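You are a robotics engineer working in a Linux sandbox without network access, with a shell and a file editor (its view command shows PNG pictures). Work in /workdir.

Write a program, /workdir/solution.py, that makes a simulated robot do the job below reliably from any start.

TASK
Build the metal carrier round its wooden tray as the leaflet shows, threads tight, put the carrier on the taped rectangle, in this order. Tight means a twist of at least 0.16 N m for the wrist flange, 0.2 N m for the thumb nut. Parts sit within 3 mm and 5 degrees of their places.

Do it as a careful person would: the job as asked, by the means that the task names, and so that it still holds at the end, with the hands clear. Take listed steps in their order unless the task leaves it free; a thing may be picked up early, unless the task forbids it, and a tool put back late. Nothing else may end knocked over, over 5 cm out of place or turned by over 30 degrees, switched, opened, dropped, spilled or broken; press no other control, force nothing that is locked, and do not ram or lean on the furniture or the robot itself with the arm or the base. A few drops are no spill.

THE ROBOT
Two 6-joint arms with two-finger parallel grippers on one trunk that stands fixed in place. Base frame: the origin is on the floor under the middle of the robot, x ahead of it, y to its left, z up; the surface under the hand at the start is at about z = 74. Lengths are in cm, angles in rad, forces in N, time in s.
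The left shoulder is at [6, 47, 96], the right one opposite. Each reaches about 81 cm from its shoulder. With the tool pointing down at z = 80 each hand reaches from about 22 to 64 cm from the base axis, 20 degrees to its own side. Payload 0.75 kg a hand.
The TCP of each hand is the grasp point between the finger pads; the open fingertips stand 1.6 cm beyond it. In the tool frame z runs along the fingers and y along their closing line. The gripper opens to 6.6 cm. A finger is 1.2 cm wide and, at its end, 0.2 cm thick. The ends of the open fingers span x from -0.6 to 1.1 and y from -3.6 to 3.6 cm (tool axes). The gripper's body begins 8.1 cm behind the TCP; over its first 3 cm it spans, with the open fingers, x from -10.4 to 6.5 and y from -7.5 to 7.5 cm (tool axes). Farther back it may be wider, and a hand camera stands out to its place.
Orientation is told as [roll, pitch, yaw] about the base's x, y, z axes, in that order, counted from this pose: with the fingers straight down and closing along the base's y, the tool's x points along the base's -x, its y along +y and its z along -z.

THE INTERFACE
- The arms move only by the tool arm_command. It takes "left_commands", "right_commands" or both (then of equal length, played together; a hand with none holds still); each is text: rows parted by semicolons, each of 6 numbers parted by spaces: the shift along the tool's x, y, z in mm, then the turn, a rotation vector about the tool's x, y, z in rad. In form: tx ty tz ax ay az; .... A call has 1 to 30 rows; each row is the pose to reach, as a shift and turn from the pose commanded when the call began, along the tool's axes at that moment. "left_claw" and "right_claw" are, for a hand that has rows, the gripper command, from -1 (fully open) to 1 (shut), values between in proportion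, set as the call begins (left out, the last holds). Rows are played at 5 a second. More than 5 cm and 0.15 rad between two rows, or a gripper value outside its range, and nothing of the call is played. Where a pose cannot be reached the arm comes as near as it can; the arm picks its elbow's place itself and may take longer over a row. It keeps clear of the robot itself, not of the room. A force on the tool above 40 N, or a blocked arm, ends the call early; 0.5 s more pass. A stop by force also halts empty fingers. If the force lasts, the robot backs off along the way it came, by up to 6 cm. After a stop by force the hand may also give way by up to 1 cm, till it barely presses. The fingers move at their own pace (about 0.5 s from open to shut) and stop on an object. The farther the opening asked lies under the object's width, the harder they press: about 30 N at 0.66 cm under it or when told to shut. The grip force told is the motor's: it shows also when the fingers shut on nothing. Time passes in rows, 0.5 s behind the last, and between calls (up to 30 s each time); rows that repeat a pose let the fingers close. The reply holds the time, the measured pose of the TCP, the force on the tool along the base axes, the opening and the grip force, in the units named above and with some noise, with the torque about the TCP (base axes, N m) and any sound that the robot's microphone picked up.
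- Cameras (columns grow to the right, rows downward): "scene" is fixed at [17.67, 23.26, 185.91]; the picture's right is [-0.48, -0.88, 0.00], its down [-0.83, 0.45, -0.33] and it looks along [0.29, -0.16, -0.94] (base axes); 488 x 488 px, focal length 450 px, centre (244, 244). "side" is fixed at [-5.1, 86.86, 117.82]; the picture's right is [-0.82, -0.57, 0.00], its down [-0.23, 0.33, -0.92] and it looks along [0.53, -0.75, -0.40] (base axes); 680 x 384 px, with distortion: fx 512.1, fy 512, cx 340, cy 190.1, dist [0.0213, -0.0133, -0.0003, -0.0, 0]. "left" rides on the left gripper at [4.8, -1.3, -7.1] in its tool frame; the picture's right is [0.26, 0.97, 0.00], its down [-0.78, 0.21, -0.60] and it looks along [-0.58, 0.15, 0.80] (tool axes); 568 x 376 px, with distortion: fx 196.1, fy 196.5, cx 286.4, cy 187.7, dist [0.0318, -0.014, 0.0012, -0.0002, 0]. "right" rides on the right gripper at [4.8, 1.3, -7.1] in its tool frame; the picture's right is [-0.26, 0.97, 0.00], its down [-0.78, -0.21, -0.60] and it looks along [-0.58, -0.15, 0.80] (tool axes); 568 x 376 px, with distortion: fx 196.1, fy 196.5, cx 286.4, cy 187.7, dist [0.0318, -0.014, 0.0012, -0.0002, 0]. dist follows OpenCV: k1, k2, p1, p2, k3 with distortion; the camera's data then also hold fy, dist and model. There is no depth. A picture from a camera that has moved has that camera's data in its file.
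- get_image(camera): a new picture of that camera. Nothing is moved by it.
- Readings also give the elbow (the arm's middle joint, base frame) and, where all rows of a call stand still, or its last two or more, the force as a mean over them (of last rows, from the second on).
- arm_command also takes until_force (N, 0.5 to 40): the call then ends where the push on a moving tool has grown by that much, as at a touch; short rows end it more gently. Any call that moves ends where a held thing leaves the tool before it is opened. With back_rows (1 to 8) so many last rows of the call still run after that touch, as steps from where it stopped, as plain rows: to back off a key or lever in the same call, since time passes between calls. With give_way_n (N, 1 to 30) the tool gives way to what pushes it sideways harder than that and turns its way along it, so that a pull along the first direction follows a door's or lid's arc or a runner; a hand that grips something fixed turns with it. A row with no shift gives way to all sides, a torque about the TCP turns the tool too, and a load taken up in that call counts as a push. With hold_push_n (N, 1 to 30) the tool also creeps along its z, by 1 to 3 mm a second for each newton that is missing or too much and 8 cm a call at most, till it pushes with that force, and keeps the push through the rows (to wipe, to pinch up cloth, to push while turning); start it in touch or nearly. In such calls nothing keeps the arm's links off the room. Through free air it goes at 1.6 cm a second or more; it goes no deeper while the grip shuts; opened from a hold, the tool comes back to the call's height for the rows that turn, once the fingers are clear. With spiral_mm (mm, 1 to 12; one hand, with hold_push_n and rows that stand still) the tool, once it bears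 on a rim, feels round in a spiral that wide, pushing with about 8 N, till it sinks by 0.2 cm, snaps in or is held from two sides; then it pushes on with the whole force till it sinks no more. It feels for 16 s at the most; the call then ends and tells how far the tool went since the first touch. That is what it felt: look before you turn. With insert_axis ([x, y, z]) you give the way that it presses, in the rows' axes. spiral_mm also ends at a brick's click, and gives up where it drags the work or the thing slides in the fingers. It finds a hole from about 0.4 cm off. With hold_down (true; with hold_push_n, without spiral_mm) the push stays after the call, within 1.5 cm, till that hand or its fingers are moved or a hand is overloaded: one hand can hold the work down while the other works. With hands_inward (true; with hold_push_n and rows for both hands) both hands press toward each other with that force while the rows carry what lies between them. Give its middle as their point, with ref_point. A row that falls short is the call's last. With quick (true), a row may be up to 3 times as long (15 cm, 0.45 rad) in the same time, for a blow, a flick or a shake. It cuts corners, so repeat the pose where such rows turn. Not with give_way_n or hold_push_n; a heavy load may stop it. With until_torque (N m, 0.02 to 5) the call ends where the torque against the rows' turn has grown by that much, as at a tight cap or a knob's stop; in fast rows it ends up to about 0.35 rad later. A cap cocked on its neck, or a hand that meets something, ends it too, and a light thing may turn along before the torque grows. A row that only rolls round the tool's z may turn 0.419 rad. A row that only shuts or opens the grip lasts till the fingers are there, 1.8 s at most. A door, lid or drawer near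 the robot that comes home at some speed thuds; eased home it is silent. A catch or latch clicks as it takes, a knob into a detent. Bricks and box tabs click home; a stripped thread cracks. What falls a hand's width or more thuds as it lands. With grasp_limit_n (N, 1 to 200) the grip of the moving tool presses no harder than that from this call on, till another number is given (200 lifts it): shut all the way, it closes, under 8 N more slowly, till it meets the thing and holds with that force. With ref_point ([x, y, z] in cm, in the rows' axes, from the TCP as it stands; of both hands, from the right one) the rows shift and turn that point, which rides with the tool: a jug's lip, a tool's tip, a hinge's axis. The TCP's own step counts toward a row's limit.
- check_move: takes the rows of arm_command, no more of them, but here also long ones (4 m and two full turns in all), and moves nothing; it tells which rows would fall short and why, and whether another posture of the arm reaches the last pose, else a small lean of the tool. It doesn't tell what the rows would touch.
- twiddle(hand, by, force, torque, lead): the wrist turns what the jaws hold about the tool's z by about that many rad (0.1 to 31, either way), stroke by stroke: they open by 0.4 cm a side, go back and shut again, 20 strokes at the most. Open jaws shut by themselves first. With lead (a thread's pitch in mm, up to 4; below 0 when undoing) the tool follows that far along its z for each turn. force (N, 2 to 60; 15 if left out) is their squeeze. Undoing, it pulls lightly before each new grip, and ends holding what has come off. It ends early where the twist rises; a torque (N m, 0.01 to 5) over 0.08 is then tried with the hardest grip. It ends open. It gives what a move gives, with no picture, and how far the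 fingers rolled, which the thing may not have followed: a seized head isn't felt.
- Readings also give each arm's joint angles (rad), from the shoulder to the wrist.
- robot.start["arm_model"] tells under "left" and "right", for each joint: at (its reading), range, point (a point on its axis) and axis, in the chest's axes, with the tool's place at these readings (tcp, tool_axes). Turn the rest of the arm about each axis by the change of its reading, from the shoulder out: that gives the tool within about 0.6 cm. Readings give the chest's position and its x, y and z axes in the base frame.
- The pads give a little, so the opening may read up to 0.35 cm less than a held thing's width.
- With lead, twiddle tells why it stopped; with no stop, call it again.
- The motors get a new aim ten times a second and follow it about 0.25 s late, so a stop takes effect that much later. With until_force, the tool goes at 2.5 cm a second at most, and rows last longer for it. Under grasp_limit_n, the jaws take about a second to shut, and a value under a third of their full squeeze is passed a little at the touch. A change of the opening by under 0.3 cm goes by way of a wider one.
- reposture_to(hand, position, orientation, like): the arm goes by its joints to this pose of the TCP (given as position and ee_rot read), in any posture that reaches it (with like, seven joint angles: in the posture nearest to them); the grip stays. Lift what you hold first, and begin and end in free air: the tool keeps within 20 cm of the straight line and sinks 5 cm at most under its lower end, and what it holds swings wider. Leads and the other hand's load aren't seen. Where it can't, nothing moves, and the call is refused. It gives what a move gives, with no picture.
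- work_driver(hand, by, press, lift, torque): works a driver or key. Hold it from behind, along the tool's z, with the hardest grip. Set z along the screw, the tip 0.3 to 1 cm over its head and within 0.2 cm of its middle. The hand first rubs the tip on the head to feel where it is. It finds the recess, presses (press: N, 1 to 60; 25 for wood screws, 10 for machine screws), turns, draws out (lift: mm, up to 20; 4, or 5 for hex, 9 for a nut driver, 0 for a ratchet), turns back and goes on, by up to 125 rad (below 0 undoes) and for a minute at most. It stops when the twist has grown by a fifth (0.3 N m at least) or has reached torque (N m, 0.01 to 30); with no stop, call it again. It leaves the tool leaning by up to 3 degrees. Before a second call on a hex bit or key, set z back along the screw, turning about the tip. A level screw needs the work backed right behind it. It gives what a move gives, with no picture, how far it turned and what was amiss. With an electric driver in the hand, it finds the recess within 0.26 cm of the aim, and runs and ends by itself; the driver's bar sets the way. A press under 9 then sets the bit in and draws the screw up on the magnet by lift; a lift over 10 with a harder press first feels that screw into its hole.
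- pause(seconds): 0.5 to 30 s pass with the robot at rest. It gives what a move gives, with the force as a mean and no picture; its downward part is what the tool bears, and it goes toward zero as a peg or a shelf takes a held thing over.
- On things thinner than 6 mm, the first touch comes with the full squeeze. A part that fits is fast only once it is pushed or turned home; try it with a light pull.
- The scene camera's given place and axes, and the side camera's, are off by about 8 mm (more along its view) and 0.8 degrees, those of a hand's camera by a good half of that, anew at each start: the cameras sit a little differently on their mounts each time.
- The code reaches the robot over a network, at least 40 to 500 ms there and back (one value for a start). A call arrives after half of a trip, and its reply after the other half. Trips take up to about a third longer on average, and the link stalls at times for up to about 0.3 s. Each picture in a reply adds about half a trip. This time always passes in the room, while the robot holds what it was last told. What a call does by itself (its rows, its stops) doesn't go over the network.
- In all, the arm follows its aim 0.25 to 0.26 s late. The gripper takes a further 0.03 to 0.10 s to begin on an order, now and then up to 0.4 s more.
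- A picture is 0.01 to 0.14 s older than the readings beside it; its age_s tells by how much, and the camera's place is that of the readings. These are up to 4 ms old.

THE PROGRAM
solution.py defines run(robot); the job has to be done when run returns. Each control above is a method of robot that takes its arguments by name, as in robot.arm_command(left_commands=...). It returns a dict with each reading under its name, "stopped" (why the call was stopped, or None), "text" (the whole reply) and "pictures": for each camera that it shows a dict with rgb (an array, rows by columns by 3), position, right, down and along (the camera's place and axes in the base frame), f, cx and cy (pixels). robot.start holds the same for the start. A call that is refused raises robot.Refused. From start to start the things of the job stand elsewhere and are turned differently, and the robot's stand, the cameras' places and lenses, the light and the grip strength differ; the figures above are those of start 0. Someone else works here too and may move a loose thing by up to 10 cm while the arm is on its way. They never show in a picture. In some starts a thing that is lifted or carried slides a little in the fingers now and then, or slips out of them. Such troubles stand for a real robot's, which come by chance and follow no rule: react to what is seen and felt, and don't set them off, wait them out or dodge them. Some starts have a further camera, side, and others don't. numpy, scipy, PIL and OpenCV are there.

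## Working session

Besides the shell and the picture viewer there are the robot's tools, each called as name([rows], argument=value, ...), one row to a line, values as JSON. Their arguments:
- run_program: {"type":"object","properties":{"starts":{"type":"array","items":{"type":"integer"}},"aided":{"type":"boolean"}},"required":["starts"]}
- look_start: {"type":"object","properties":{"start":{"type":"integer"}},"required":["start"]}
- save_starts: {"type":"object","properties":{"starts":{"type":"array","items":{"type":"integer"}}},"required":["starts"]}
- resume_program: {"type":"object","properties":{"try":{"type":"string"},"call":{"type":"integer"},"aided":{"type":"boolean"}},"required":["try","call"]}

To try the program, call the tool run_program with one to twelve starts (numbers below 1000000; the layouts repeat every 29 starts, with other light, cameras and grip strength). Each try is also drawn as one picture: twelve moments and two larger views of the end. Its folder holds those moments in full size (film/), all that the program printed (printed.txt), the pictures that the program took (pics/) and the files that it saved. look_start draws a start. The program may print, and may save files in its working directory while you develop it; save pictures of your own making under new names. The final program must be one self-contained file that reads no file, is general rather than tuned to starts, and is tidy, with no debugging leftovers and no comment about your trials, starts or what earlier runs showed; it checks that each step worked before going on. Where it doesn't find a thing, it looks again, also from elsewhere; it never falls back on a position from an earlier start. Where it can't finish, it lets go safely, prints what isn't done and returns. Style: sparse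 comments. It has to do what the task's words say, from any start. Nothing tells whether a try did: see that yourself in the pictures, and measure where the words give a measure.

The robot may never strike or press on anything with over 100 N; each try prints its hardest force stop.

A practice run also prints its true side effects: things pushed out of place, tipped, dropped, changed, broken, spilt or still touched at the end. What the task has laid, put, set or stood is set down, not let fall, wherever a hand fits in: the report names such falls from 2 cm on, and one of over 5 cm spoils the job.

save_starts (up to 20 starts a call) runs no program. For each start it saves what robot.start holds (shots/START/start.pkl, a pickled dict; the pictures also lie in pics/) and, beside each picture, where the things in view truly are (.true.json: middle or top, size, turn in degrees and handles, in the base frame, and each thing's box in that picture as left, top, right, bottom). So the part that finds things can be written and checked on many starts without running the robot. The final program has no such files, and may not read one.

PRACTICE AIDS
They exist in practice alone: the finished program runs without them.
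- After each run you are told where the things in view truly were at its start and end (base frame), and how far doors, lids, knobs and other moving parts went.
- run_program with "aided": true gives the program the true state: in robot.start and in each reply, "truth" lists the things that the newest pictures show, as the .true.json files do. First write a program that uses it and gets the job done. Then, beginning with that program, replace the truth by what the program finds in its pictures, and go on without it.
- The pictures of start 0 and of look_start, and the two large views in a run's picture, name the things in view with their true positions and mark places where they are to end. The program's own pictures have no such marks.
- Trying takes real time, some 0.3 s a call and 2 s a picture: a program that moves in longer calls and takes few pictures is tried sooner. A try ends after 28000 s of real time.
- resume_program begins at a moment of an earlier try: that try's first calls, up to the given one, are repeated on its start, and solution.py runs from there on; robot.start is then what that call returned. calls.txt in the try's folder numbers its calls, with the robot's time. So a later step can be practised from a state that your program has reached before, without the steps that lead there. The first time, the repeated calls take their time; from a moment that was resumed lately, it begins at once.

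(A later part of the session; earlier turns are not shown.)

```bash
cd /workdir && cat src/k_job.py | head -300
```

```text
# ---------------------------------------------------------------- the job

TOP = FRAME + 15.0
HOVER, STROKE, LEAD, WRIST_FRICTION = 0.7, 2.85, 0.1, 0.055
SEARCH = np.r_[[(0, 0, 0)] * 2, circle((0, 0, 0), 0.11, 5)[[0, 2, 4, 1, 3]], circle((0, 0, 0), 0.2, 5)[[0, 2, 4, 1, 3]]]
SEATED = spread(0.1, 0.1, 0.03, 0.002, 0.002, 0.01)


class Seat:
    """The place of a part on its base.

    The part first meets something at the height of the mouth and slides down to that of the floor, which is seen to
    within slack. Its points have to be brought within so much of their places, or else it is swayed by so much along x
    and y. The other hand's camera watches from that try on. The fingers open to gape. A thread has to take that twist.
    """

    def __init__(self, base, at, mouth, points, within, gape, yaw=0.0, play=SEATED, floor=0.0, slack=0.3,
                 sway=(0.25, 0.25), watched=None, twist=0.0):
        self.base, self.rel, self.mouth, self.floor, self.slack = base, Pose(at, Rz(yaw)), mouth, floor, slack
        self.points, self.within, self.sway, self.gape = np.array(points, float), within, sway, gape
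        self.play, self.watched, self.twist, self.thing = play, watched, twist, None

    @property
    def pose(self):
        return self.base.pose @ self.rel

    def nearest(self, thing, pose):
        """The seated pose that is nearest to a pose of the thing."""
        rel = self.pose.inv @ pose
        if thing.name == "cartridge":
            return self.pose @ Pose(R=Rx(np.arctan2(rel.R[2, 1], rel.R[2, 2])))
        return self.pose @ Pose(R=Rz(rel.yaw - (wrap(rel.yaw, thing.period) if thing.period else 0)))

    def miss(self, thing):
        """How a thing lies off the seat, in the seat's axes."""
        return both(self.pose.R.T) @ thing.pose.minus(self.nearest(thing, thing.pose))

    def holds(self, thing):
        miss = self.miss(thing)
        return np.abs(miss[:2]).max() < 0.6 and -0.6 < miss[2] < self.floor + self.slack and norm(miss[3:]) < 0.065

    def adopt(self, thing, play):
        """Lets a thing ride on the base where it is, turned by its symmetry to match the seat."""
        thing.ride(self.base, self.base.pose.inv @ thing.pose @ self.nearest(thing, thing.pose).inv @ self.pose, play)


class Job(Mover):
    def __init__(self, robot):
        super().__init__(robot)
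        self.builder, self.witness, self.undone = self.left, [], []
        carrier, head = self.carrier, self.head
        axis, ends, feet = [(0, 0, 0)], [(-6.8, 0, 0), (6.8, 0, 0)], [(0, -6, 0), (0, 6, 0)]
        self.tray_seat = Seat(carrier, (0, 0, FRAME), 2.2, oblong(7.3, 6, 0), 0.08, 1.2, sway=(0.5, 0.4), watched=0)
        self.grooves = [Seat(self.tray, (0, PITCH * (i - 2), 1.35), 1.85, ends, 0.09,
                             2.8 if i % 4 else 2.3, PI * i, IN_GROOVE, 0, 0.5, (0.4, 0.2), 1) for i in range(5)]
        self.slots = [Seat(carrier, (s * SLOT, 0, FRAME), 2.3, feet, 0.08, 1.4, sway=None,
                           play=spread(0.04, 0.08, 0.03, 0.003, 0.02, 0.005), watched=0) for s in SIDES]
        self.head_seat = Seat(carrier, (0, 0, TOP), ROD_TOP - TOP, [(-ROD, 0, 0), (ROD, 0, 0)], 0.06, 5.2, sway=(0.4, 0.4),
                              play=spread(0.03, 0.03, 0.04, 0.01, 0.003, 0.003), watched=0)
        self.rods = [Seat(head, (s * ROD, 0, 0.78), ROD_TOP - TOP - 0.78, axis, 0.05, 3.3, floor=0.6, twist=0.2) for s in SIDES]
        self.stud = Seat(head, (0, 0, 3.26), 1.34, axis, 0.05, 5.2, floor=0.55, twist=0.16)
        self.nipples = [Seat(head, (s * NIPPLE, 0, 3.16), 1.14, axis, 0.05, 2.6, floor=0.45) for s in SIDES]
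        self.seats = {"tray": [self.tray_seat], "cartridge": self.grooves, "plate": self.slots, "head": [self.head_seat],
                      "nut": self.rods, "flange": [self.stud], "coupler": self.nipples}
        self.nests = {"cartridge": [Seat(self.pad, t.home.p, 0.75, ends, 0.15, 2.8, yaw, IN_GROOVE, 0, 0.5)
                                    for t in self.cartridges for yaw in ENDS],
                      "plate": [Seat(self.rack, t.home.p, 1.8, feet, 0.08, 1.4, sway=None, watched=0) for t in self.plates]}
        self.nooks += [(name, s.base, s.rel.shifted(s.floor * EZ)) for name in self.seats for s in self.seats[name]]

    def prepare(self):
        self.survey()
        for arm in self.arms:
            self.calibrate(arm, 6)
        for thing in self.missing():
            self.find(thing)
        self.builder = min(self.arms, key=lambda arm: norm(self.pad.pose.p - SHOULDER[arm.name]))
        for thing in self.loose():
            seen = any(s.mark is thing.mark and s.eye is not self.scene and s.share > 0.8 for s in self.sightings)
            if not seen and not self.confirm(thing):
                self.dismiss(thing)
                self.find(thing)
        self.find_tips()

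    def find_tips(self):
        """Sees which way each cartridge points."""
        unsure = [t for t in self.cartridges if t.base is self.pad]
        for _ in range(5):
            view = self.look(self.pad.pose.p + EZ, 22, 30)
            if view and self.spot(view, self.pad):
                for thing in list(unsure):
                    play = turned(thing.play, self.pad.pose.R)
                    fits = [self.fit(view, thing, pose, 2 * play) for pose in thing.pose @ Pose(R=Rz(ENDS))]
                    worse, better = sorted(fits, key=lambda fit: fit.score)
                    if better.part > 0.6 and better.score > max(0.95, worse.score + 0.15):
                        thing.ride(self.pad, thing.home @ Pose(R=Rz(ENDS[fits.index(better)])), thing.play)
                        unsure.remove(thing)
            if not unsure:
                return
        raise Trouble("the cartridges are not made out")

    def route_to(self, thing, seat, pose=None):
        """Cost and grip of the builder's cheapest way to take a thing straight to a seat."""
        grips = self.usable(self.builder, thing, GRIPS[thing.name], pose or thing.pose)
        grips = grips if thing.period else grips[:1]
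        return self.landing(self.builder, thing, grips, seat.pose @ variants(thing), seat.mouth + 1.5, seat.gape)[:2]

    def pairing(self, things, seats):
        """The things in the order of the seats that they go to most easily."""
        costs = np.array([[min(self.route_to(t, seat)[0], 99 - 5 * i) for t in things] for i, seat in enumerate(seats)])
        return [things[i] for i in linear_sum_assignment(costs)[1]]

    def handy(self, thing, seat):
        """A test of poses: whether the builder could easily take the thing from there to the seat."""
        return lambda pose: self.route_to(thing, seat, pose)[0] < 6

    def free_nests(self, thing):
        """The empty places of a thing's holder, those farthest from the side plates first."""
        others = [t.pose.p for t in self.placed(thing) if t.name == thing.name]
        nests = [nest for nest in self.nests.get(thing.name, ()) if all(norm(p - nest.pose.p) > 1.5 for p in others)]
        return sorted(nests, key=lambda nest: -norm(nest.pose.p - self.rack.pose.p))

    def regrip(self, thing, seat):
        """Moves a thing within its holder to where it can be taken better; tells whether it could."""
        for nest in self.free_nests(thing):
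            grip = self.route_to(thing, nest)[1]
            if grip and self.route_to(thing, seat, nest.pose)[1]:
                self.take(self.builder, thing, grip)
                self.lodge(thing, nest)
                return True
        return False

    def fetch(self, things, seat):
        """Gets one of the things into the builder's hand, held so that it can go to the seat."""
        if any(t.on(self.carrier) for t in things):
            things = [t for t in things if t.on(self.carrier)]
        elif seat in self.grooves:
            things = self.pairing(things, [s for s in self.grooves if not s.thing])[:1]
        for _ in range(4):
            cost, grip, thing = min(((*self.route_to(t, seat), t) for t in things), key=lambda plan: plan[0])
            if cost < (7 if thing.name in FETCHING else np.inf):
                return self.take(self.builder, thing, grip)
            nearest = sorted(things, key=lambda t: norm(t.pose.p - seat.pose.p))
            if not any(self.relay(t, self.builder, self.handy(t, seat)) if t.name in FETCHING else self.regrip(t, seat)
                       for t in nearest):
                break
        if not grip:
            for thing in things:
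                if thing.play is ASTRAY:
                    self.dismiss(thing)
            raise Trouble(f"the {things[0].name} cannot be brought to its place")
        self.take(self.builder, thing, grip)

    def target(self, arm, targets, height, gape):
        """That of the targets to which the hand gets what it holds best, or None."""
        thing, grip = self.holding(arm), copy.copy(arm.grip)
        grip.held = thing.rel.inv
        for gap in (-0.03, -0.45):
            k = self.landing(arm, thing, grip[None], targets, height, gape, gap)[2]
            if k is not None:
                return targets[k]
        return None

    def put_aside(self, arm, anyhow=False):
        """Puts what the hand holds back into its holder, or on the table near by."""
        thing = self.holding(arm)
        for nest in self.free_nests(thing) * (not anyhow):
            if self.target(arm, nest.pose @ variants(thing), nest.mouth + 1.5, nest.gape):
                return self.lodge(thing, nest)
        if anyhow or thing.name not in self.nests:
            spots = self.free_spots(thing).shifted(0.95 * (thing in self.cartridges) * EZ)
            spots = spots[np.argsort(norm(spots.p - thing.pose.p, axis=1))[:400]][:, None] @ variants(thing)
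            target = self.target(arm, Pose(spots.p.reshape(-1, 3), spots.R.reshape(-1, 3, 3)), 2.5, arm.grip.gape)
            if target:
                return self.set_down(arm, target)
        raise Trouble(f"there is no place to put the {thing.name} down")

    def way_in(self, arm, thing, seat, targets):
        """The best of these seated poses; a thing that cannot go to any of them as it is held is put aside."""
        target = self.target(arm, targets, seat.mouth + 1.5, seat.gape)
        if not target:
            self.put_aside(arm)
            raise Trouble(f"the {thing.name} has to be taken anew")
        return target

    def watch(self, arm, thing):
        """Brings the other hand's camera to where it sees what this hand's own tells least."""
        def rate(sights):
            in_line = np.maximum(0.5 - np.abs(unit(sights) @ arm.pose.R[:, 1]), 0)
            return 50 * (unit(sights)[:, 2] - 0.6) ** 2 + (25 if upright else 8) * in_line + 0.3 * norm(sights, axis=1)

        upright, other = thing in self.plates, self.other(arm)
        other.jaws(OPEN, 2)
        self.witness = [other] * bool(self.approach(thing.pose.p + 3 * upright * EZ, 22, 38, [other], 1.0, rate))

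    def sight(self, arm, thing, seat):
        """The tool's pose with the thing seated, by what the cameras show of both."""
        self.check_hold(arm)
        self.measure([self.picture(eye) for eye in self.witness + [arm]], thing, seat.base)
        return seat.nearest(thing, thing.pose) @ thing.rel.inv

    def align(self, arm, thing, seat):
        """Brings a thing near the mouth of its seat; gives the tool's pose with the thing seated."""
        for _ in range(4):
            goal = self.sight(arm, thing, seat)
            self.way_in(arm, thing, seat, seat.nearest(thing, thing.pose)[None])
            over, points = goal.shifted((seat.mouth + HOVER) * EZ), thing.rel(seat.points)
            miss = over(points) - arm.pose(points)
            if np.abs(miss).max() < 0.65:
                break
            if miss[:, 2].max() > 0.3:
                arm.rise(miss[:, 2].max() + 0.2)
            arm.line(over.shifted(0.2 * EZ), 0.6)
        return goal

    def feel(self, arm, thing, seat):
        """Sways a thing to and fro through its place under a light push."""
        t = np.linspace(0, 1, 31)[1:, None]
        bearing = PI * t + rng.uniform(0, PI)
        path = np.sin(6 * PI * t) * np.c_[np.cos(bearing), np.sin(bearing)]
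        path = (path * seat.sway) @ seat.pose.R[:, :2].T
        down = thing.pose.p - arm.pose(-WRIST * EZ)
        arm.press(3)
        arm.sway(np.cross(down, path) / (down @ down))

    def lower(self, arm, thing, seat, goal):
        """Goes down by short stages, feeling round where it is held up; tells whether it got to the floor."""
        def height():
            return (arm.pose @ thing.rel).p[2] - (goal @ thing.rel).p[2]

        patience = 2 if thing.period else 1
        for _ in range(16):
            before = height()
            arm.line(goal.shifted(max(before - 0.75, seat.floor - 0.3) * EZ), 0.3, free=False)
            if arm.snapped or height() < seat.floor + seat.slack - 0.02 - 0.1 * (height() < before - 0.1):
                return True
            if height() > before - 0.2:
                if not patience:
                    return False
                patience -= 1
                if seat.sway:
                    self.feel(arm, thing, seat)
        return False

    def click(self, arm, seat):
        """Pushes a coupler on, harder each time; once it is heard to latch, the fingers open under a light push."""
        for force in (5, 8, 11):
            if not arm.snapped:
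                arm.press(force)
        if arm.snapped:
            arm.press(1)
            arm.play(arm.aim.shifted(np.zeros((4, 3))), seat.gape)
            if not arm.snapped:
                arm.jaws(0, 4)
        return arm.snapped

    def aim(self, arm, thing, seat, offset):
        """Holds a thing right over the mouth of its seat; gives the tool's pose with the thing seated."""
        for _ in range(1 + 2 * len(self.witness)):
            goal, points = self.align(arm, thing, seat).shifted(offset), thing.rel(seat.points)
            before = arm.pose(points)
            arm.settle(goal.shifted((seat.mouth - 0.1) * EZ), points, seat.within, 0.2, 10, HOVER, 0.015)
            if np.abs(arm.pose(points) - before).max() < 0.25:
                break
        return goal

    def insert(self, arm, thing, seat):
        """Dips a thing into the mouth of its seat, again and again round it if need be, and lowers it."""
        for i, offset in enumerate(SEARCH):
            if i == seat.watched:
                self.watch(arm, thing)
            arm.snapped = False
            goal = self.aim(arm, thing, seat, offset)
            arm.dip(goal.p[2] + seat.mouth - 0.6)
            if self.lower(arm, thing, seat, goal):
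                if seat in self.nipples:
                    if self.click(arm, seat):
                        return thing.put(seat.nearest(thing, thing.pose))
                else:
                    self.sight(arm, thing, seat)
                    if seat.holds(thing):
                        return
            arm.rise(goal.p[2] + seat.mouth + HOVER + 0.2 - arm.pose.p[2], 0.5)
        raise Trouble(f"the {thing.name} does not go into its place")

    def inspect(self, thing, seat):
        """Makes sure that a thing that has been let go sits right, looking from elsewhere if it does not seem to."""
        views = [self.picture(eye) for eye in self.witness + [self.builder]]
        for more in (True, True, False):
            try:
                self.measure(views, thing)
                if seat.holds(thing):
                    return
            except Unseen:
                if not more:
                    raise
            if more:
                thing.rel = thing.home
                views = list(filter(None, [self.look(thing.pose.p + EZ, 14 + thing.radius, 22 + thing.radius)])) or views
```

```bash
cd /workdir && sed -n 301,560p src/k_job.py; cat src/l_run.py
```

```text
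        raise Trouble(f"the {thing.name} does not sit right")

    def lodge(self, thing, seat):
        """Puts the thing that the builder holds into a seat, and sees that it is there."""
        arm, self.witness = self.builder, []
        target = self.way_in(arm, thing, seat, seat.pose @ variants(thing))
        self.travel(arm, (target @ thing.rel.inv).shifted((seat.mouth + 2.3) * EZ))
        self.insert(arm, thing, seat)
        if thing in self.plates:
            arm.settle(seat.nearest(thing, thing.pose) @ thing.rel.inv, within=0.08, height=0.5, lean=0.03)
        seat.adopt(thing, 4 * SEATED + seat.play + spread(0, 0, 0.3 * seat.floor, 0, 0, 0))
        self.let_go(arm, seat.gape, arm.grip.above + 1)
        if seat in self.nipples and not arm.snapped:
            raise Trouble("the coupler has come unlatched")
        self.inspect(thing, seat)
        thing.home, thing.play = seat.rel.shifted(seat.floor * bool(seat.twist) * EZ), seat.play

    def install(self, things, seat):
        if self.holding(self.builder) not in things:
            self.fetch(things, seat)
        thing = self.holding(self.builder)
        self.lodge(thing, seat)
        seat.thing = thing

    def poise(self, seat, spun, aside=0.0):
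        """Brings the open fingers round a screwed part, with the wrist rolled so far and the part aside of its axis."""
        arm, thing, grips = self.builder, seat.thing, GRIPS[seat.thing.name][:]
        grips.gape, grips.pad, grips.pose = seat.gape, grips.pad + aside * EX, grips.pose @ Pose(-aside * EX)
        rolls = SIGN[arm.name] * (joints(arm.name, thing.pose @ grips.pose)[:, 5] - arm.x[5])
        grip = grips[np.argmin(np.abs(rolls - spun))]
        self.come_to(arm, thing, grip)
        return grip

    def unhand(self, seat, grip):
        """Lets go of a screwed part; twisting the flange may have turned the whole carrier."""
        self.let_go(self.builder, seat.gape, grip.above + 1)
        if seat is self.stud:
            self.carrier.stand(self.carrier.pose, 0.4, 0.2)
            self.confirm(self.carrier)

    def screw(self, seat, gap=-1.0):
        """Runs a part down its thread stroke by stroke, till that gap is left or it is snug."""
        arm, thing = self.builder, seat.thing
        thing.play = seat.play + spread(0, 0, 0.1, 0, 0, 0)
        grip = self.poise(seat, 0.15 - STROKE)
        for _ in range(13):
            arm.jaws(0, 4)
            start, height = arm.spun, thing.home.p[2] - seat.rel.p[2]
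            if abs(arm.width - grip.width) > 0.3:
                break
            angle = min(STROKE - start, 2 * PI * max(height - gap, 0) / LEAD)
            snug = not arm.roll(angle, 0.4 if height > 0.15 else 0.28, until_torque=0.12) or arm.twist > 0.19
            drop = LEAD * (arm.spun - start) / (2 * PI)
            thing.rel = thing.home = thing.home.shifted(-min(height, drop) * EZ)
            if snug or height - drop < gap + 0.02:
                return self.unhand(seat, grip)
            arm.jaws(seat.gape)
            arm.roll(-STROKE - arm.spun)
            with contextlib.suppress(Unseen):
                self.measure([self.picture(arm)], thing)
            arm.settle(Pose((thing.pose @ grip.pose).p, Rz(arm.pose.yaw + PI) @ DOWN), [grip.pad], 0.12, 0.2, 4, lean=0.025)
        self.unhand(seat, grip)
        raise Trouble(f"the {thing.name} does not run down its thread")

    def wrench(self, seat):
        """Turns a snug part on by small steps, in the middle of the pads.

        Gives the twist that it took, and whether that is ample or all that the fingers can give.
        """
        arm, felt, narrowest, done = self.builder, [0.0, 0.0], OPEN, False
        grip = self.poise(seat, -1.0, TIP[0])
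        arm.jaws(0, 5)
        while len(felt) < 16 and abs(arm.width - grip.width) < 0.3 and not done:
            narrowest = min(narrowest, arm.width)
            arm.roll(0.1, 0.04, 4, TIP[0])
            felt.append(arm.twist - WRIST_FRICTION)
            done = min(felt[-2:]) > seat.twist + 0.1
            if arm.width > narrowest + 0.035 and max(felt) > 0.8 * seat.twist and not done:
                done = arm.roll(0.38, about=TIP[0])
        self.unhand(seat, grip)
        return np.sort(felt)[-2:].mean(), done

    def tighten(self, seat):
        best = 0.0
        for _ in range(5):
            twist, done = self.wrench(seat)
            best = max(best, twist)
            if done and best > seat.twist:
                break
            if twist < 0.08:
                self.screw(seat)
        self.witness, seat.floor, seat.thing.home = [], 0.05, seat.rel
        self.inspect(seat.thing, seat)
        if best < seat.twist:
            self.undone.append(f"a {seat.thing.name} took a twist of only {best:.2f} N m")

    def fasten(self, things, seats):
        """Screws parts on. None is tightened before all are down, as one nut alone would lever the head up."""
        for seat in seats:
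            self.fill(things, seats[:1 + seats.index(seat)])
            self.persist(self.screw, seat, -1.0 if seat is seats[-1] else 0.17)
        for seat in seats[:-1]:
            self.persist(self.screw, seat)
        for seat in seats:
            self.persist(self.tighten, seat)

    def built(self, thing):
        return any(seat.thing is thing for seat in self.seats.get(thing.name, ()))

    def recover(self, trouble):
        """Frees the hands of what they do not hold, and finds again what has gone astray."""
        for arm in self.arms:
            if arm not in self.parked:
                if not self.holding(arm) and arm.width < 1.2:
                    arm.jaws(1.4)
                if self.room(arm)(arm.angles[None]) < 0.5:
                    arm.rise(2.5)
        if isinstance(trouble, Unseen):
            thing, root = trouble.thing, trouble.thing.stack[0]
            thing.last = thing.pose.p
            if thing.base in self.arms:
                thing.play = 2 * thing.play
            elif not self.confirm(root):
                root.lose()
            elif thing is not root and not self.built(thing) and not self.confirm(thing):
                thing.origin = thing.pose
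                thing.lose()
        if self.carrying and self.holding(self.carrying):
            self.put_aside(self.carrying)
        self.carrying = None
        for thing in self.missing():
            self.find(thing)
        for thing in self.loose():
            self.set_upright(thing, self.builder)

    def persist(self, step, *args):
        trouble = None
        for tries_left in reversed(range(8)):
            try:
                if trouble:
                    self.recover(trouble)
                return step(*args)
            except Trouble as new:
                trouble = new
                if not tries_left or isinstance(new, Lost):
                    raise

    def fill(self, things, seats):
        for seat in seats:
            if not seat.thing:
                self.persist(self.install, [t for t in things if not self.built(t)], seat)

    def place_for_tray(self):
        arm, seat = self.builder, self.tray_seat

        def cost(spots):
            grips = self.usable(arm, self.tray, GRIPS["tray"], self.tray.pose)
            seats = spots[:, None] @ seat.rel @ variants(self.tray)
            return np.min([g.cost + arm.strain(seats @ g.held).min(1) for g in grips] + [np.full(len(spots.p), 99)], 0)

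        if self.route_to(self.tray, seat)[0] > 8:
            self.shift_carrier(self.station(cost, lambda: self.route_to(self.tray, seat)[0] < 6))

    def gather(self, station):
        """Fetches early the parts that the carrier, built at that place, would cut off."""
        @contextlib.contextmanager
        def finished():
            names = list(self.seats)
            earlier = [zip([t for t in self.things if t.name == name], self.seats[name])
                       for name in names[names.index("plate"):names.index(thing.name)]]
            with self.supposing(*itertools.chain(*earlier)):
                for other in self.loose():
                    if other is not thing:
                        other.lose()
                self.carrier.stand(station)
                yield self.seats[thing.name]

        def handy(pose):
            with finished() as seats:
                return all(self.handy(thing, seat)(pose) for seat in seats)

        def later():
            twins = [t for t in self.things if t.name == thing.name and t is not thing]
            with finished() as seats, self.supposing(*zip(twins, seats)):
                return self.relay_plan(thing, self.builder, self.handy(thing, seats[-1]))

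        swept = self.swept(self.course(station, 12) or station[None])
        for thing in self.loose():
            for _ in range(3):
                plan, good = (None, True) if handy(thing.pose) else later()
                if good or not self.relay(thing, self.builder, handy, swept, not plan):
                    break

    def place_for_building(self):
        def cost(spots):
            wrists = spots(vec((-ROD, 0, TOP + 5 + WRIST), (ROD, 0, TOP + 5 + WRIST), (0, 0, TOP + 9 + WRIST)))
            reach = norm(wrists - SHOULDER[self.builder.name], axis=2)
            askew = 2 * np.abs(wrap(spots.yaw - self.tape.pose.yaw, PI))
            return np.where(reach.max(1) < 58, ((np.maximum(reach - 51, 0) / 2.5) ** 2).sum(1) + askew, np.inf)

        def suits():
            if not all(any(self.route_to(t, seat)[1] for t in self.cartridges) for seat in self.grooves):
                return False
            with self.supposing():
                for seat in self.slots:
                    cost, plate = min(((self.route_to(t, seat)[0], t) for t in self.plates if t.on(self.rack)),
                                      key=lambda plan: plan[0])
                    plate.ride(seat.base, seat.rel, seat.play)
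                    if cost == np.inf:
                        return False
            here = self.carrier.pose
            with self.supposing(*zip(self.plates, self.slots), (self.head, self.head_seat)):
                return self.towing(glide(here, here.shifted(8 * unit(self.tape.pose.p - here.p))))

        station = self.station(cost, suits)
        self.gather(station)
        self.shift_carrier(station)
        self.gather(self.carrier.pose)

    def withdraw(self):
        """Puts down what the hands still hold, and takes them clear."""
        for arm in self.arms:
            for anyhow in (False, True):
                with contextlib.suppress(Trouble, self.robot.Refused):
                    if self.holding(arm):
                        self.put_aside(arm, anyhow)
        for arm in self.arms:
            with contextlib.suppress(Trouble, self.robot.Refused):
                self.park(arm)

    def steps(self):
        return [("finding the parts", self.prepare),
                ("room for the tray", lambda: self.persist(self.place_for_tray)),
                ("the tray", lambda: self.fill([self.tray], [self.tray_seat])),
                ("room for building", lambda: self.persist(self.place_for_building)),
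                ("the cartridges", lambda: self.fill(self.cartridges, self.grooves)),
                ("the side plates", lambda: self.fill(self.plates, self.slots)),
                ("the head", lambda: self.fill([self.head], [self.head_seat])),
                ("the thumb nuts", lambda: self.fasten(self.nuts, self.rods)),
                ("the flange", lambda: self.fasten([self.flange], [self.stud])),
                ("the couplers", lambda: self.fill(self.couplers, self.nipples)),
                ("the carrier onto the rectangle", lambda: self.persist(self.deliver))]


def run(robot):
    job = Job(robot)
    steps = job.steps()
    for i, (_, step) in enumerate(steps):
        try:
            step()
        except (Trouble, robot.Refused) as trouble:
            job.undone += [f"{', '.join(name for name, _ in steps[i:])} ({trouble})"]
            break
    job.withdraw()
    print("Not done: " + "; ".join(job.undone) if job.undone else "The carrier is built and stands on the rectangle.")
```

```bash
cd /workdir && cat t5.py; cat dv/e8.py; cat dv/log.py; cat dv/hooks.py; cat src/e_world.py
```

```text
from t2 import *
import collections
def trial(s):
    B=mk(s); rs=np.random.default_rng(s); out=[]
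    for a in B.arms: a.cov=a.cov*1e-3
    def carry(thing,arm,grip,target):
        tool=thing.pose@grip.pose; end=target@grip.held
        out.append('%s%d>%d%s'%(arm.name[0].upper(),np.degrees(np.arccos(-tool.R[2,2])),np.degrees(np.arccos(-end.R[2,2])),'=' if grip.tilt==thing.tilt else ''))
        thing.tip(grip.tilt); thing.stand(target)
        if thing.tilt and thing.name=='flange': thing.tip(thing.side if thing.tilt<3 else PI)
    B.carry=carry; B.confirm=lambda t:True
    for t in (B.flange,B.nuts[0],B.couplers[0]):
        for tilt in (t.side,PI):
            home=t.pose; sp=B.free_spots(t); d=norm(sp.p-home.p,axis=1); sp=sp[(d<12)&(d>2)]
            if not len(sp.p): continue
            p=sp[rs.integers(len(sp.p))].p; t.tip(tilt); t.stand(flat(*p[:2],rs.uniform(-PI,PI))); t0=time.process_time()
            out.append('| %s%.0f r%.0f'%(t.name[0],np.degrees(tilt),min(norm((p-S)[:2]) for S in SHOULDER.values())))
            try: B.set_upright(t,B.left)
            except Trouble as e: out.append('FAIL')
            out.append('%.0fs'%(time.process_time()-t0)); t.tip(0.); t.stand(home)
    print(s,' '.join(out),flush=True)
from multiprocessing import Pool
with Pool(2) as P: P.map(trial,[int(a) for a in sys.argv[1:]] or range(10),1)
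def rec(B,trouble,f=Job.recover):
    D.cpu+=1
    if D.cpu>12 or D.t>2700: say('* TROUBLE',trouble); raise RuntimeError('stop')
    f(B,trouble)
Job.recover=rec
def main(robot):
    B=Job(robot); D.B=B
    try: play_steps(B); B.withdraw(); say('* END',B.undone)
    finally: snap(B)
# ---- event log and snapshots
def loc(thing):
    """truth of the thing nearest to the belief, in the true carrier's frame"""
    key={'tray':'tray','plate':'plate','head':'head'}.get(thing.name,thing.name)
    L=tr(key); C=tr('carrier')
    if not L: return 'T?'
    ref=thing.pose.p if thing.known else thing.last
    t=min(L,key=lambda t:norm(np.array(t.get('centre',t.get('top')))-ref)); c=np.array(t.get('centre',t.get('top')))
    if not C: return 'T%s y%s t%s'%(c,t.get('yaw'),t.get('tilt'))
    C=C[0]; F=flat(*C['centre'][:2],np.radians(C['yaw']))@Pose((0,.7,0))
    return 'T%s y%.0f t%s'%(np.round(F.inv(c),2),(t.get('yaw',0)-C['yaw']+180)%360-180,t.get('tilt'))
def mm(m): return '[%s|%s]'%(' '.join('%.2f'%v for v in m[:3]),' '.join('%.1f'%v for v in np.degrees(m[3:])))
def ff(a): return 'w%.2f F%s'%(a.width,np.round(a.reply[a.name+'_force']))
@wrapm(Hands,'take')
def _(f,B,arm,thing,grip,*a,**k):
    say('* take',arm.name,thing.name,fmt(thing.pose),'lean%.0f skew%.0f cost%.1f'%(np.degrees(np.arcsin(grip.held.R[2,0])),np.degrees(grip.skew),grip.cost))
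    r=f(B,arm,thing,grip,*a,**k); say('  taken',ff(arm),'inhand',mm(thing.rel.minus(grip.held.inv)) if thing.period and thing.name!='cartridge' else np.round(thing.rel(grip.held(grip.pad))-grip.pad,2),loc(thing)); return r
@wrapm(Hands,'set_down')
def _(f,B,arm,target,*a,**k):
    t=B.holding(arm); r=f(B,arm,target,*a,**k); say('* set_down',t.name,fmt(target),'->',fmt(t.pose)); return r
@wrapm(Mover,'drag')
def _(f,B,path,*a,**k):
    s=B.carrier.pose; r=f(B,path,*a,**k); say('* drag',fmt(s),'for',fmt(path[-1]),'->',fmt(B.carrier.pose),[(t['centre'],t['yaw']) for t in tr('carrier')]); return r
@wrapm(Job,'sight')
def _(f,B,arm,thing,seat):
    r=f(B,arm,thing,seat); say('  sight',thing.name,mm(seat.miss(thing)),ff(arm),loc(thing)); return r
@wrapm(Job,'align')
def _(f,B,arm,thing,seat):
    r=f(B,arm,thing,seat); say('  aligned',mm(seat.miss(thing))); return r
@wrapm(Job,'lower')
def _(f,B,arm,thing,seat,goal):
    say('  dipped',mm(seat.miss(thing)),ff(arm),loc(thing)); n=D.n; r=f(B,arm,thing,seat,goal); say('  lower',r,'calls',D.n-n,mm(seat.miss(thing)),ff(arm),loc(thing)); return r
@wrapm(Job,'feel')
def _(f,B,arm,thing,seat):
    a=seat.miss(thing); f(B,arm,thing,seat); say('  feel',mm(a),'->',mm(seat.miss(thing)),ff(arm))
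@wrapm(Job,'watch')
def _(f,B,arm,thing):
    f(B,arm,thing); o=B.other(arm); d=o.pose(o.mount.p)-thing.pose.p; say('  watch',len(B.witness),'dist %.0f'%norm(d),np.round(unit(d)@thing.pose.R,2))
@wrapm(Job,'install')
def _(f,B,things,seat,*a):
    r=f(B,things,seat,*a); say('* installed',seat.thing.name,mm(seat.miss(seat.thing)),loc(seat.thing)); return r
@wrapm(Job,'recover')
def _(f,B,trouble):
    tb=traceback.extract_tb(trouble.__traceback__)
    say('* TROUBLE',trouble,'<'.join(x.name for x in tb[::-1] if x.name not in('_','<lambda>'))[:90]); snap(B); return f(B,trouble)
@wrapm(Arm,'settle')
def _(f,a,goal,*x,**k):
    n=D.n; r=f(a,goal,*x,**k); say('   settle',r,D.n-n,mm(a.pose.minus(goal))); return r
class Pk(pickle.Pickler):
    def persistent_id(s,o):
        if isinstance(o,Proxy): return 'robot'
        if isinstance(o,type) and globals().get(o.__name__) is o and o.__module__==__name__: return o.__name__
def snap(B):
    for a in B.arms: a.reply={k:v for k,v in a.reply.items() if k not in('pictures','arm_model')}
    with open('snap%04d.pkl'%D.n,'wb') as f: Pk(f).dump(B)
def unsnap(path,robot):
    class Un(pickle.Unpickler):
        def persistent_load(s,p): return robot if p=='robot' else globals()[p]
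    B=Un(open(path,'rb')).load(); D.B=B; D.n=int(path[-8:-4])
    for a in B.arms: a.__dict__.setdefault('load',0.0)
    N=Job(robot) if 0 else None
    return B
def reseat(B):
    """new Seat objects for an old snapshot"""
    N=copy.copy(B); init=Mover.__init__; Mover.__init__=lambda s,r:None; Job.__init__(N,None); Mover.__init__=init; N.builder=B.builder
    al=lambda J:[J.tray_seat,*J.grooves,*J.slots,J.head_seat,*J.rods,J.stud,*J.nipples]
    for a,b in zip(al(B),al(N)): b.thing=a.thing
    D.B=N; return N
def which(robot):
    import glob
    for f in glob.glob('/workdir/shots/*/pics/000_scene.json'):
        import json
        if norm(np.array(json.load(open(f))['position'])-robot.start['pictures']['scene']['position'])<.02: return int(f.split('/')[3])
def play_steps(B,first=0,last=99):
    for i,(name,step) in enumerate(B.steps()):
        if first<=i<=last:
            say('* STEP',i,name); i and snap(B); step()
def hd():
    h=tr('head'); return 'H%.1f t%s'%(h[0]['centre'][2]-74,h[0]['tilt']) if h else ''
def st(arm,tag):
    B=D.B; t=min([s.thing for s in B.rods+[B.stud] if s.thing],key=lambda t:norm(t.pose.p-arm.pose.p))
    say('  ',tag,'tw %.2f'%arm.twist,'spun %.2f'%arm.spun,'w%.2f'%arm.width,loc(t),hd())
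@wrapm(Arm,'roll')
def _(f,a,angle,*x,**k):
    r=f(a,angle,*x,**k)
    if angle>-1: st(a,'roll %.2f %s'%(angle,'' if r else 'STOP'))
    return r
@wrapm(Job,'wrench')
def _(f,B,seat):
    r=f(B,seat); say('* wrench',seat.thing.name,'%.2f %s'%r,loc(seat.thing),hd()); return r
@wrapm(Job,'screw')
def _(f,B,seat,*a):
    r=f(B,seat,*a); say('* screwed',seat.thing.name,a,mm(seat.miss(seat.thing)),loc(seat.thing),hd()); return r
@wrapm(Job,'click')
def _(f,B,arm,seat):
    t=B.holding(arm); r=f(B,arm,seat); say('* click',r,ff(arm),loc(t)); return r


# ======== development hooks
import pickle, time, traceback, copy
np.set_printoptions(precision=3, suppress=True, linewidth=200)
class D: pics=[]; calls=[]; lines=[]; t=0; B=None; truth=None; n=0; cpu=0; hunting=0
def say(*a):
    D.lines.append('[%d %.0fs p%d] '%(D.n,D.t,len(D.pics))+' '.join(str(x) for x in a))
def PP(T): return None if T is None else (np.array(T.p),np.array(T.R))
def fmt(T): return '(%.2f %.2f %.2f y%.1f t%.1f)'%(*T.p,np.degrees(T.yaw),np.degrees(np.arccos(min(1,abs(T.R[2,2])))))
class Proxy:
    def __init__(s,r): s._r=r; s.start=r.start; s.Refused=r.Refused; D.truth=r.start.get('truth')
    def __getattr__(s,k):
        f=getattr(s._r,k)
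        def g(**a):
            D.n+=1
            try: r=f(**a)
            except Exception as e: say('REFUSED',k,str(e)[:300]); raise
            D.t=r.get('time',D.t)
            if r.get('truth'): D.truth=r['truth']
            D.calls.append((k,{x:y for x,y in a.items()},{x:y for x,y in r.items() if x not in('pictures','arm_model')}))
            if k=='get_image': D.last=dict(r['pictures'][a['camera']]); D.last['truth']=r.get('truth')
            else:
                keys=('time:','left_','right_','chest','left joints','right joints')
                extra=[l for l in r['text'].split('\n') if l and not l.startswith(keys)]
                if extra: say('  <%s>'%k,' | '.join(extra)[:500])
            return r
        return g
def state(B): return [(t.name,PP(t.pose)) if t.known else (t.name,None) for t in B.things]
def wrapm(cls,name):
    def deco(h):
        f=getattr(cls,name); setattr(cls,name,lambda self,*a,**k:h(f,self,*a,**k))
    return deco
@wrapm(Bench,'picture')
def _(f,B,eye):
    v=f(B,eye); D.B=B; p=D.last; p.update(cam=eye.name,q=v.q.copy(),width=getattr(eye,'width',0),n=D.n,t=D.t,fits=[],x=eye.x.copy(),mount=PP(eye.mount),state=state(B))
    p['rgb']=cv2.imencode('.png',p['rgb'])[1]; v.rec=p; v.i=len(D.pics); D.pics.append(p); return v
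@wrapm(Bench,'fit')
def _(f,B,view,thing,pose,cov,whole=False):
    r=f(B,view,thing,pose,cov,whole)
    if not D.hunting:
        d=r.pose.minus(pose)
        view.rec['fits'].append(dict(i=B.things.index(thing),rel=PP(r.rel),guess=PP(pose),share=r.share,tint=r.tint,part=r.part,info=getattr(r,'info',None),held=thing.base is view.eye))
        say('   fit pic',view.i,view.eye.name,thing.name,'sh%.2f ti%.2f pa%.2f off%.1f'%(r.share,r.tint,r.part,getattr(r,'off',0)),'d',np.round(d[:3],2),np.round(np.degrees(d[3:]),1))
    return r
@wrapm(Bench,'hunt')
def _(f,B,view,thing,*a,**k):
    D.hunting=1; r=f(B,view,thing,*a,**k); D.hunting=0; s=B.sightings[-1] if B.sightings else None
    say('  hunt',view.i,view.eye.name,thing.name,(fmt(thing.pose),'tilt%.1f'%thing.tilt,'sh%.2f'%s.share) if r else 'NO',k); return r
def dump():
    B=D.B
    out=dict(pics=D.pics,calls=D.calls)
    if B:
        out['x']={e.name:e.x for e in B.arms+[B.scene]}; out['state']=state(B)
        ids={}
        out['sight']=[dict(eye=s.eye.name,q=s.q,mark=None if s.mark is None else ids.setdefault(id(s.mark),len(ids)),pose=s.mark and PP(s.mark.pose),rel=PP(s.rel),W=s.weight,miss=s.miss) for s in B.sightings]
        for a in B.arms: say(a.name,'x',np.round(np.degrees(a.x[:6]),2),np.round(a.x[6:9],2),np.round(np.degrees(a.x[9:]),2),'stick',np.round(a.stick*1000,1))
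    pickle.dump(out,open('data.pkl','wb')); open('log.txt','w').write('\n'.join(D.lines)+'\n')
def tr(name): return [t for t in D.truth if name in t['name']]
def devrun(main,robot):
    t0=time.time(); c0=time.process_time()
    try: main(Proxy(robot))
    except Exception: say(traceback.format_exc()); print(traceback.format_exc()[-600:])
    say('real %.0f cpu %.0f'%(time.time()-t0,time.process_time()-c0)); print(D.lines[-1]); dump()


# ---------------------------------------------------------------- things and cameras

class Mark:
    """Where a thing stands on the table, for as long as nothing moves it."""
    LOOSE = spread(3, 3, 0.01, 0.001, 0.001, 0.3)

    def __init__(self, pose, shift=0.3, turn=0.03):
        self.first = self.pose = flat(*pose.p[:2], pose.yaw)
        self.cov = spread(shift, shift, 0.01, 0.001, 0.001, turn)


class Thing:
    """A part. It stands on the table at its mark, or rides on its base (a hand or another thing) at rel.

    Home is where it ought to ride, and play the covariance of rel about that. A round part may also lie on its side,
    at that tilt, or upside down.
    """

    def __init__(self, name, shape, period, weight, side):
        self.name, self.shape, self.period, self.weight = name, shape, period, weight
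        self.upright, self.tilt, self.side = shape, 0.0, side
        self.base = self.rel = self.home = self.mark = self.play = self.last = self.origin = None
        self.radius = norm(np.abs(shape.boxes).sum(1), axis=1).max() if len(shape.boxes) else 0.0

    @property
    def stack(self):
        """The things that it rides on, from the bottom up, and itself."""
        return (self.base.stack if isinstance(self.base, Thing) else []) + [self]

    @property
    def known(self):
        return bool(self.stack[0].mark or self.stack[0].base)

    @property
    def pose(self):
        return self.mark.pose if self.base is None else self.base.pose @ self.rel

    def put(self, pose):
        if self.base is None:
            self.mark.pose = pose
        else:
            self.rel = self.base.pose.inv @ pose

    def stand(self, pose, shift=0.3, turn=0.03):
        self.base, self.mark = None, Mark(pose, shift, turn)

    def ride(self, base, rel, play):
        self.base, self.rel, self.home, self.play, self.mark = base, rel, rel, play, None

    def tip(self, tilt):
        if self.side:
            self.tilt, self.shape, self.period = tilt, tipped(self.upright, tilt)[1], 2 * PI * (0 < tilt < PI)

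    def lose(self):
        self.last = self.pose.p
        self.base = self.mark = None

    def on(self, other):
        return other in self.stack or self.stack[0].base is other


class Eye:
    """The scene camera, with what is known of its errors: x[6:] nudges it."""
    DOUBT = vec(*[1e-3] * 6, 1.0, 1.0, 1.8, 0.012, 0.012, 0.012)

    def __init__(self, name, mount):
        self.name, self.mount, self.x, self.cov = name, mount, np.zeros(12), spread(*self.DOUBT)

    def angles_of(self, view):
        return np.zeros(6)

    def camera(self, q):
        """The camera's pose, and how each error nudges it."""
        return self.mount.nudged(self.x[6:]), np.c_[np.zeros((6, 6)), np.eye(6)]


class Sighting:
    """What one picture says of a mark, or of the fingers where there is none."""

    def __init__(self, view, mark, fit):
        self.eye, self.q, self.mark, self.share = view.eye, view.q, mark, fit.share
        self.rel, self.weight = fit.verdict()

    def terms(self):
        """The miss, and its slopes by the eye's errors and by the mark's pose."""
        cam, J = self.eye.camera(self.q)
        if self.mark is None:
            pose, J[:, :6] = chain(self.eye.name, self.q + self.eye.x[:6])[0], 0
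        else:
            pose = self.mark.pose
        into = both(cam.R.T)
        return (cam.inv @ pose).minus(self.rel), -into @ lever(pose.p - cam.p) @ J, into


def adjust(eyes, sightings, rounds=2):
    """Finds the errors of arms and cameras, and the marks, that agree best with all sightings."""
    marks = list({id(s.mark): s.mark for s in sightings if s.mark}.values())
    ends = np.cumsum([0] + [12] * len(eyes) + [6] * len(marks))
    slot = {id(o): np.arange(a, b) for o, a, b in zip(eyes + marks, ends, ends[1:])}
    prior = 1 / np.concatenate([e.DOUBT ** 2 for e in eyes] + [np.diag(Mark.LOOSE)] * len(marks))
    for again in range(rounds):
        H = np.diag(prior)
        b = -prior * np.concatenate([e.x for e in eyes] + [m.pose.minus(m.first) for m in marks])
        for s in sightings:
            miss, J, by_mark = s.terms()
            at = slot[id(s.eye)]
            if s.mark:
                J, at = np.c_[J, by_mark], np.r_[at, slot[id(s.mark)]]
            s.miss = miss @ s.weight @ miss
            W = s.weight / (1 + s.miss / 15) if again or hasattr(s, "used") else s.weight
            H[np.ix_(at, at)] += J.T @ W @ J
            b[at] -= J.T @ W @ miss
            s.used = True
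        cov = np.linalg.inv(H)
        step = cov @ b
        for o in eyes + marks:
            at = slot[id(o)]
            o.cov = cov[np.ix_(at, at)]
            if o in eyes:
                o.x = o.x + step[at]
            else:
                o.pose = o.pose.nudged(step[at])


def reconcile(things, views, fits):
    """Puts things where their plays and the (view, thing, fit) triples agree best, in the frame of the last view."""
    slot = {o: slice(6 * i, 6 * i + 6) for i, o in enumerate(things + views)}
    terms = []

    def term(miss, weight, *parts):
        J = np.zeros((6, 6 * len(slot)))
        for o, part in parts:
            J[:, slot[o]] = part
        terms.append((J, miss, weight))

    for view in views:
        term(np.zeros(6), spread(*[2.5] * 3, *[100] * 3) * (1e6 if view is views[-1] else 1), (view, np.eye(6)))
    for t in things:
        if t.base is None:
            term(np.zeros(6), spread(6, 6, 12, 300, 300, 120), (t, np.eye(6)))
        else:
            base = [(t.base, -lever(t.pose.p - t.base.pose.p))] * (t.base in things)
            term(t.pose.minus(t.base.pose @ t.home), np.linalg.inv(turned(t.play, t.base.pose.R)), (t, np.eye(6)), *base)
    for view, t, fit in fits:
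        cam, (rel, weight) = view.eye.camera(view.q)[0], fit.verdict()
        term(t.pose.minus(cam @ rel), turned(weight, cam.R), (t, np.eye(6)), (view, -lever(t.pose.p - cam.p)))
    step = -np.linalg.solve(sum(J.T @ W @ J for J, _, W in terms), sum(J.T @ W @ miss for J, miss, W in terms))
    for t, pose in [(t, t.pose.nudged(step[slot[t]])) for t in things]:
        t.put(pose)
        if isinstance(t.base, Arm):
            t.home = t.rel
```

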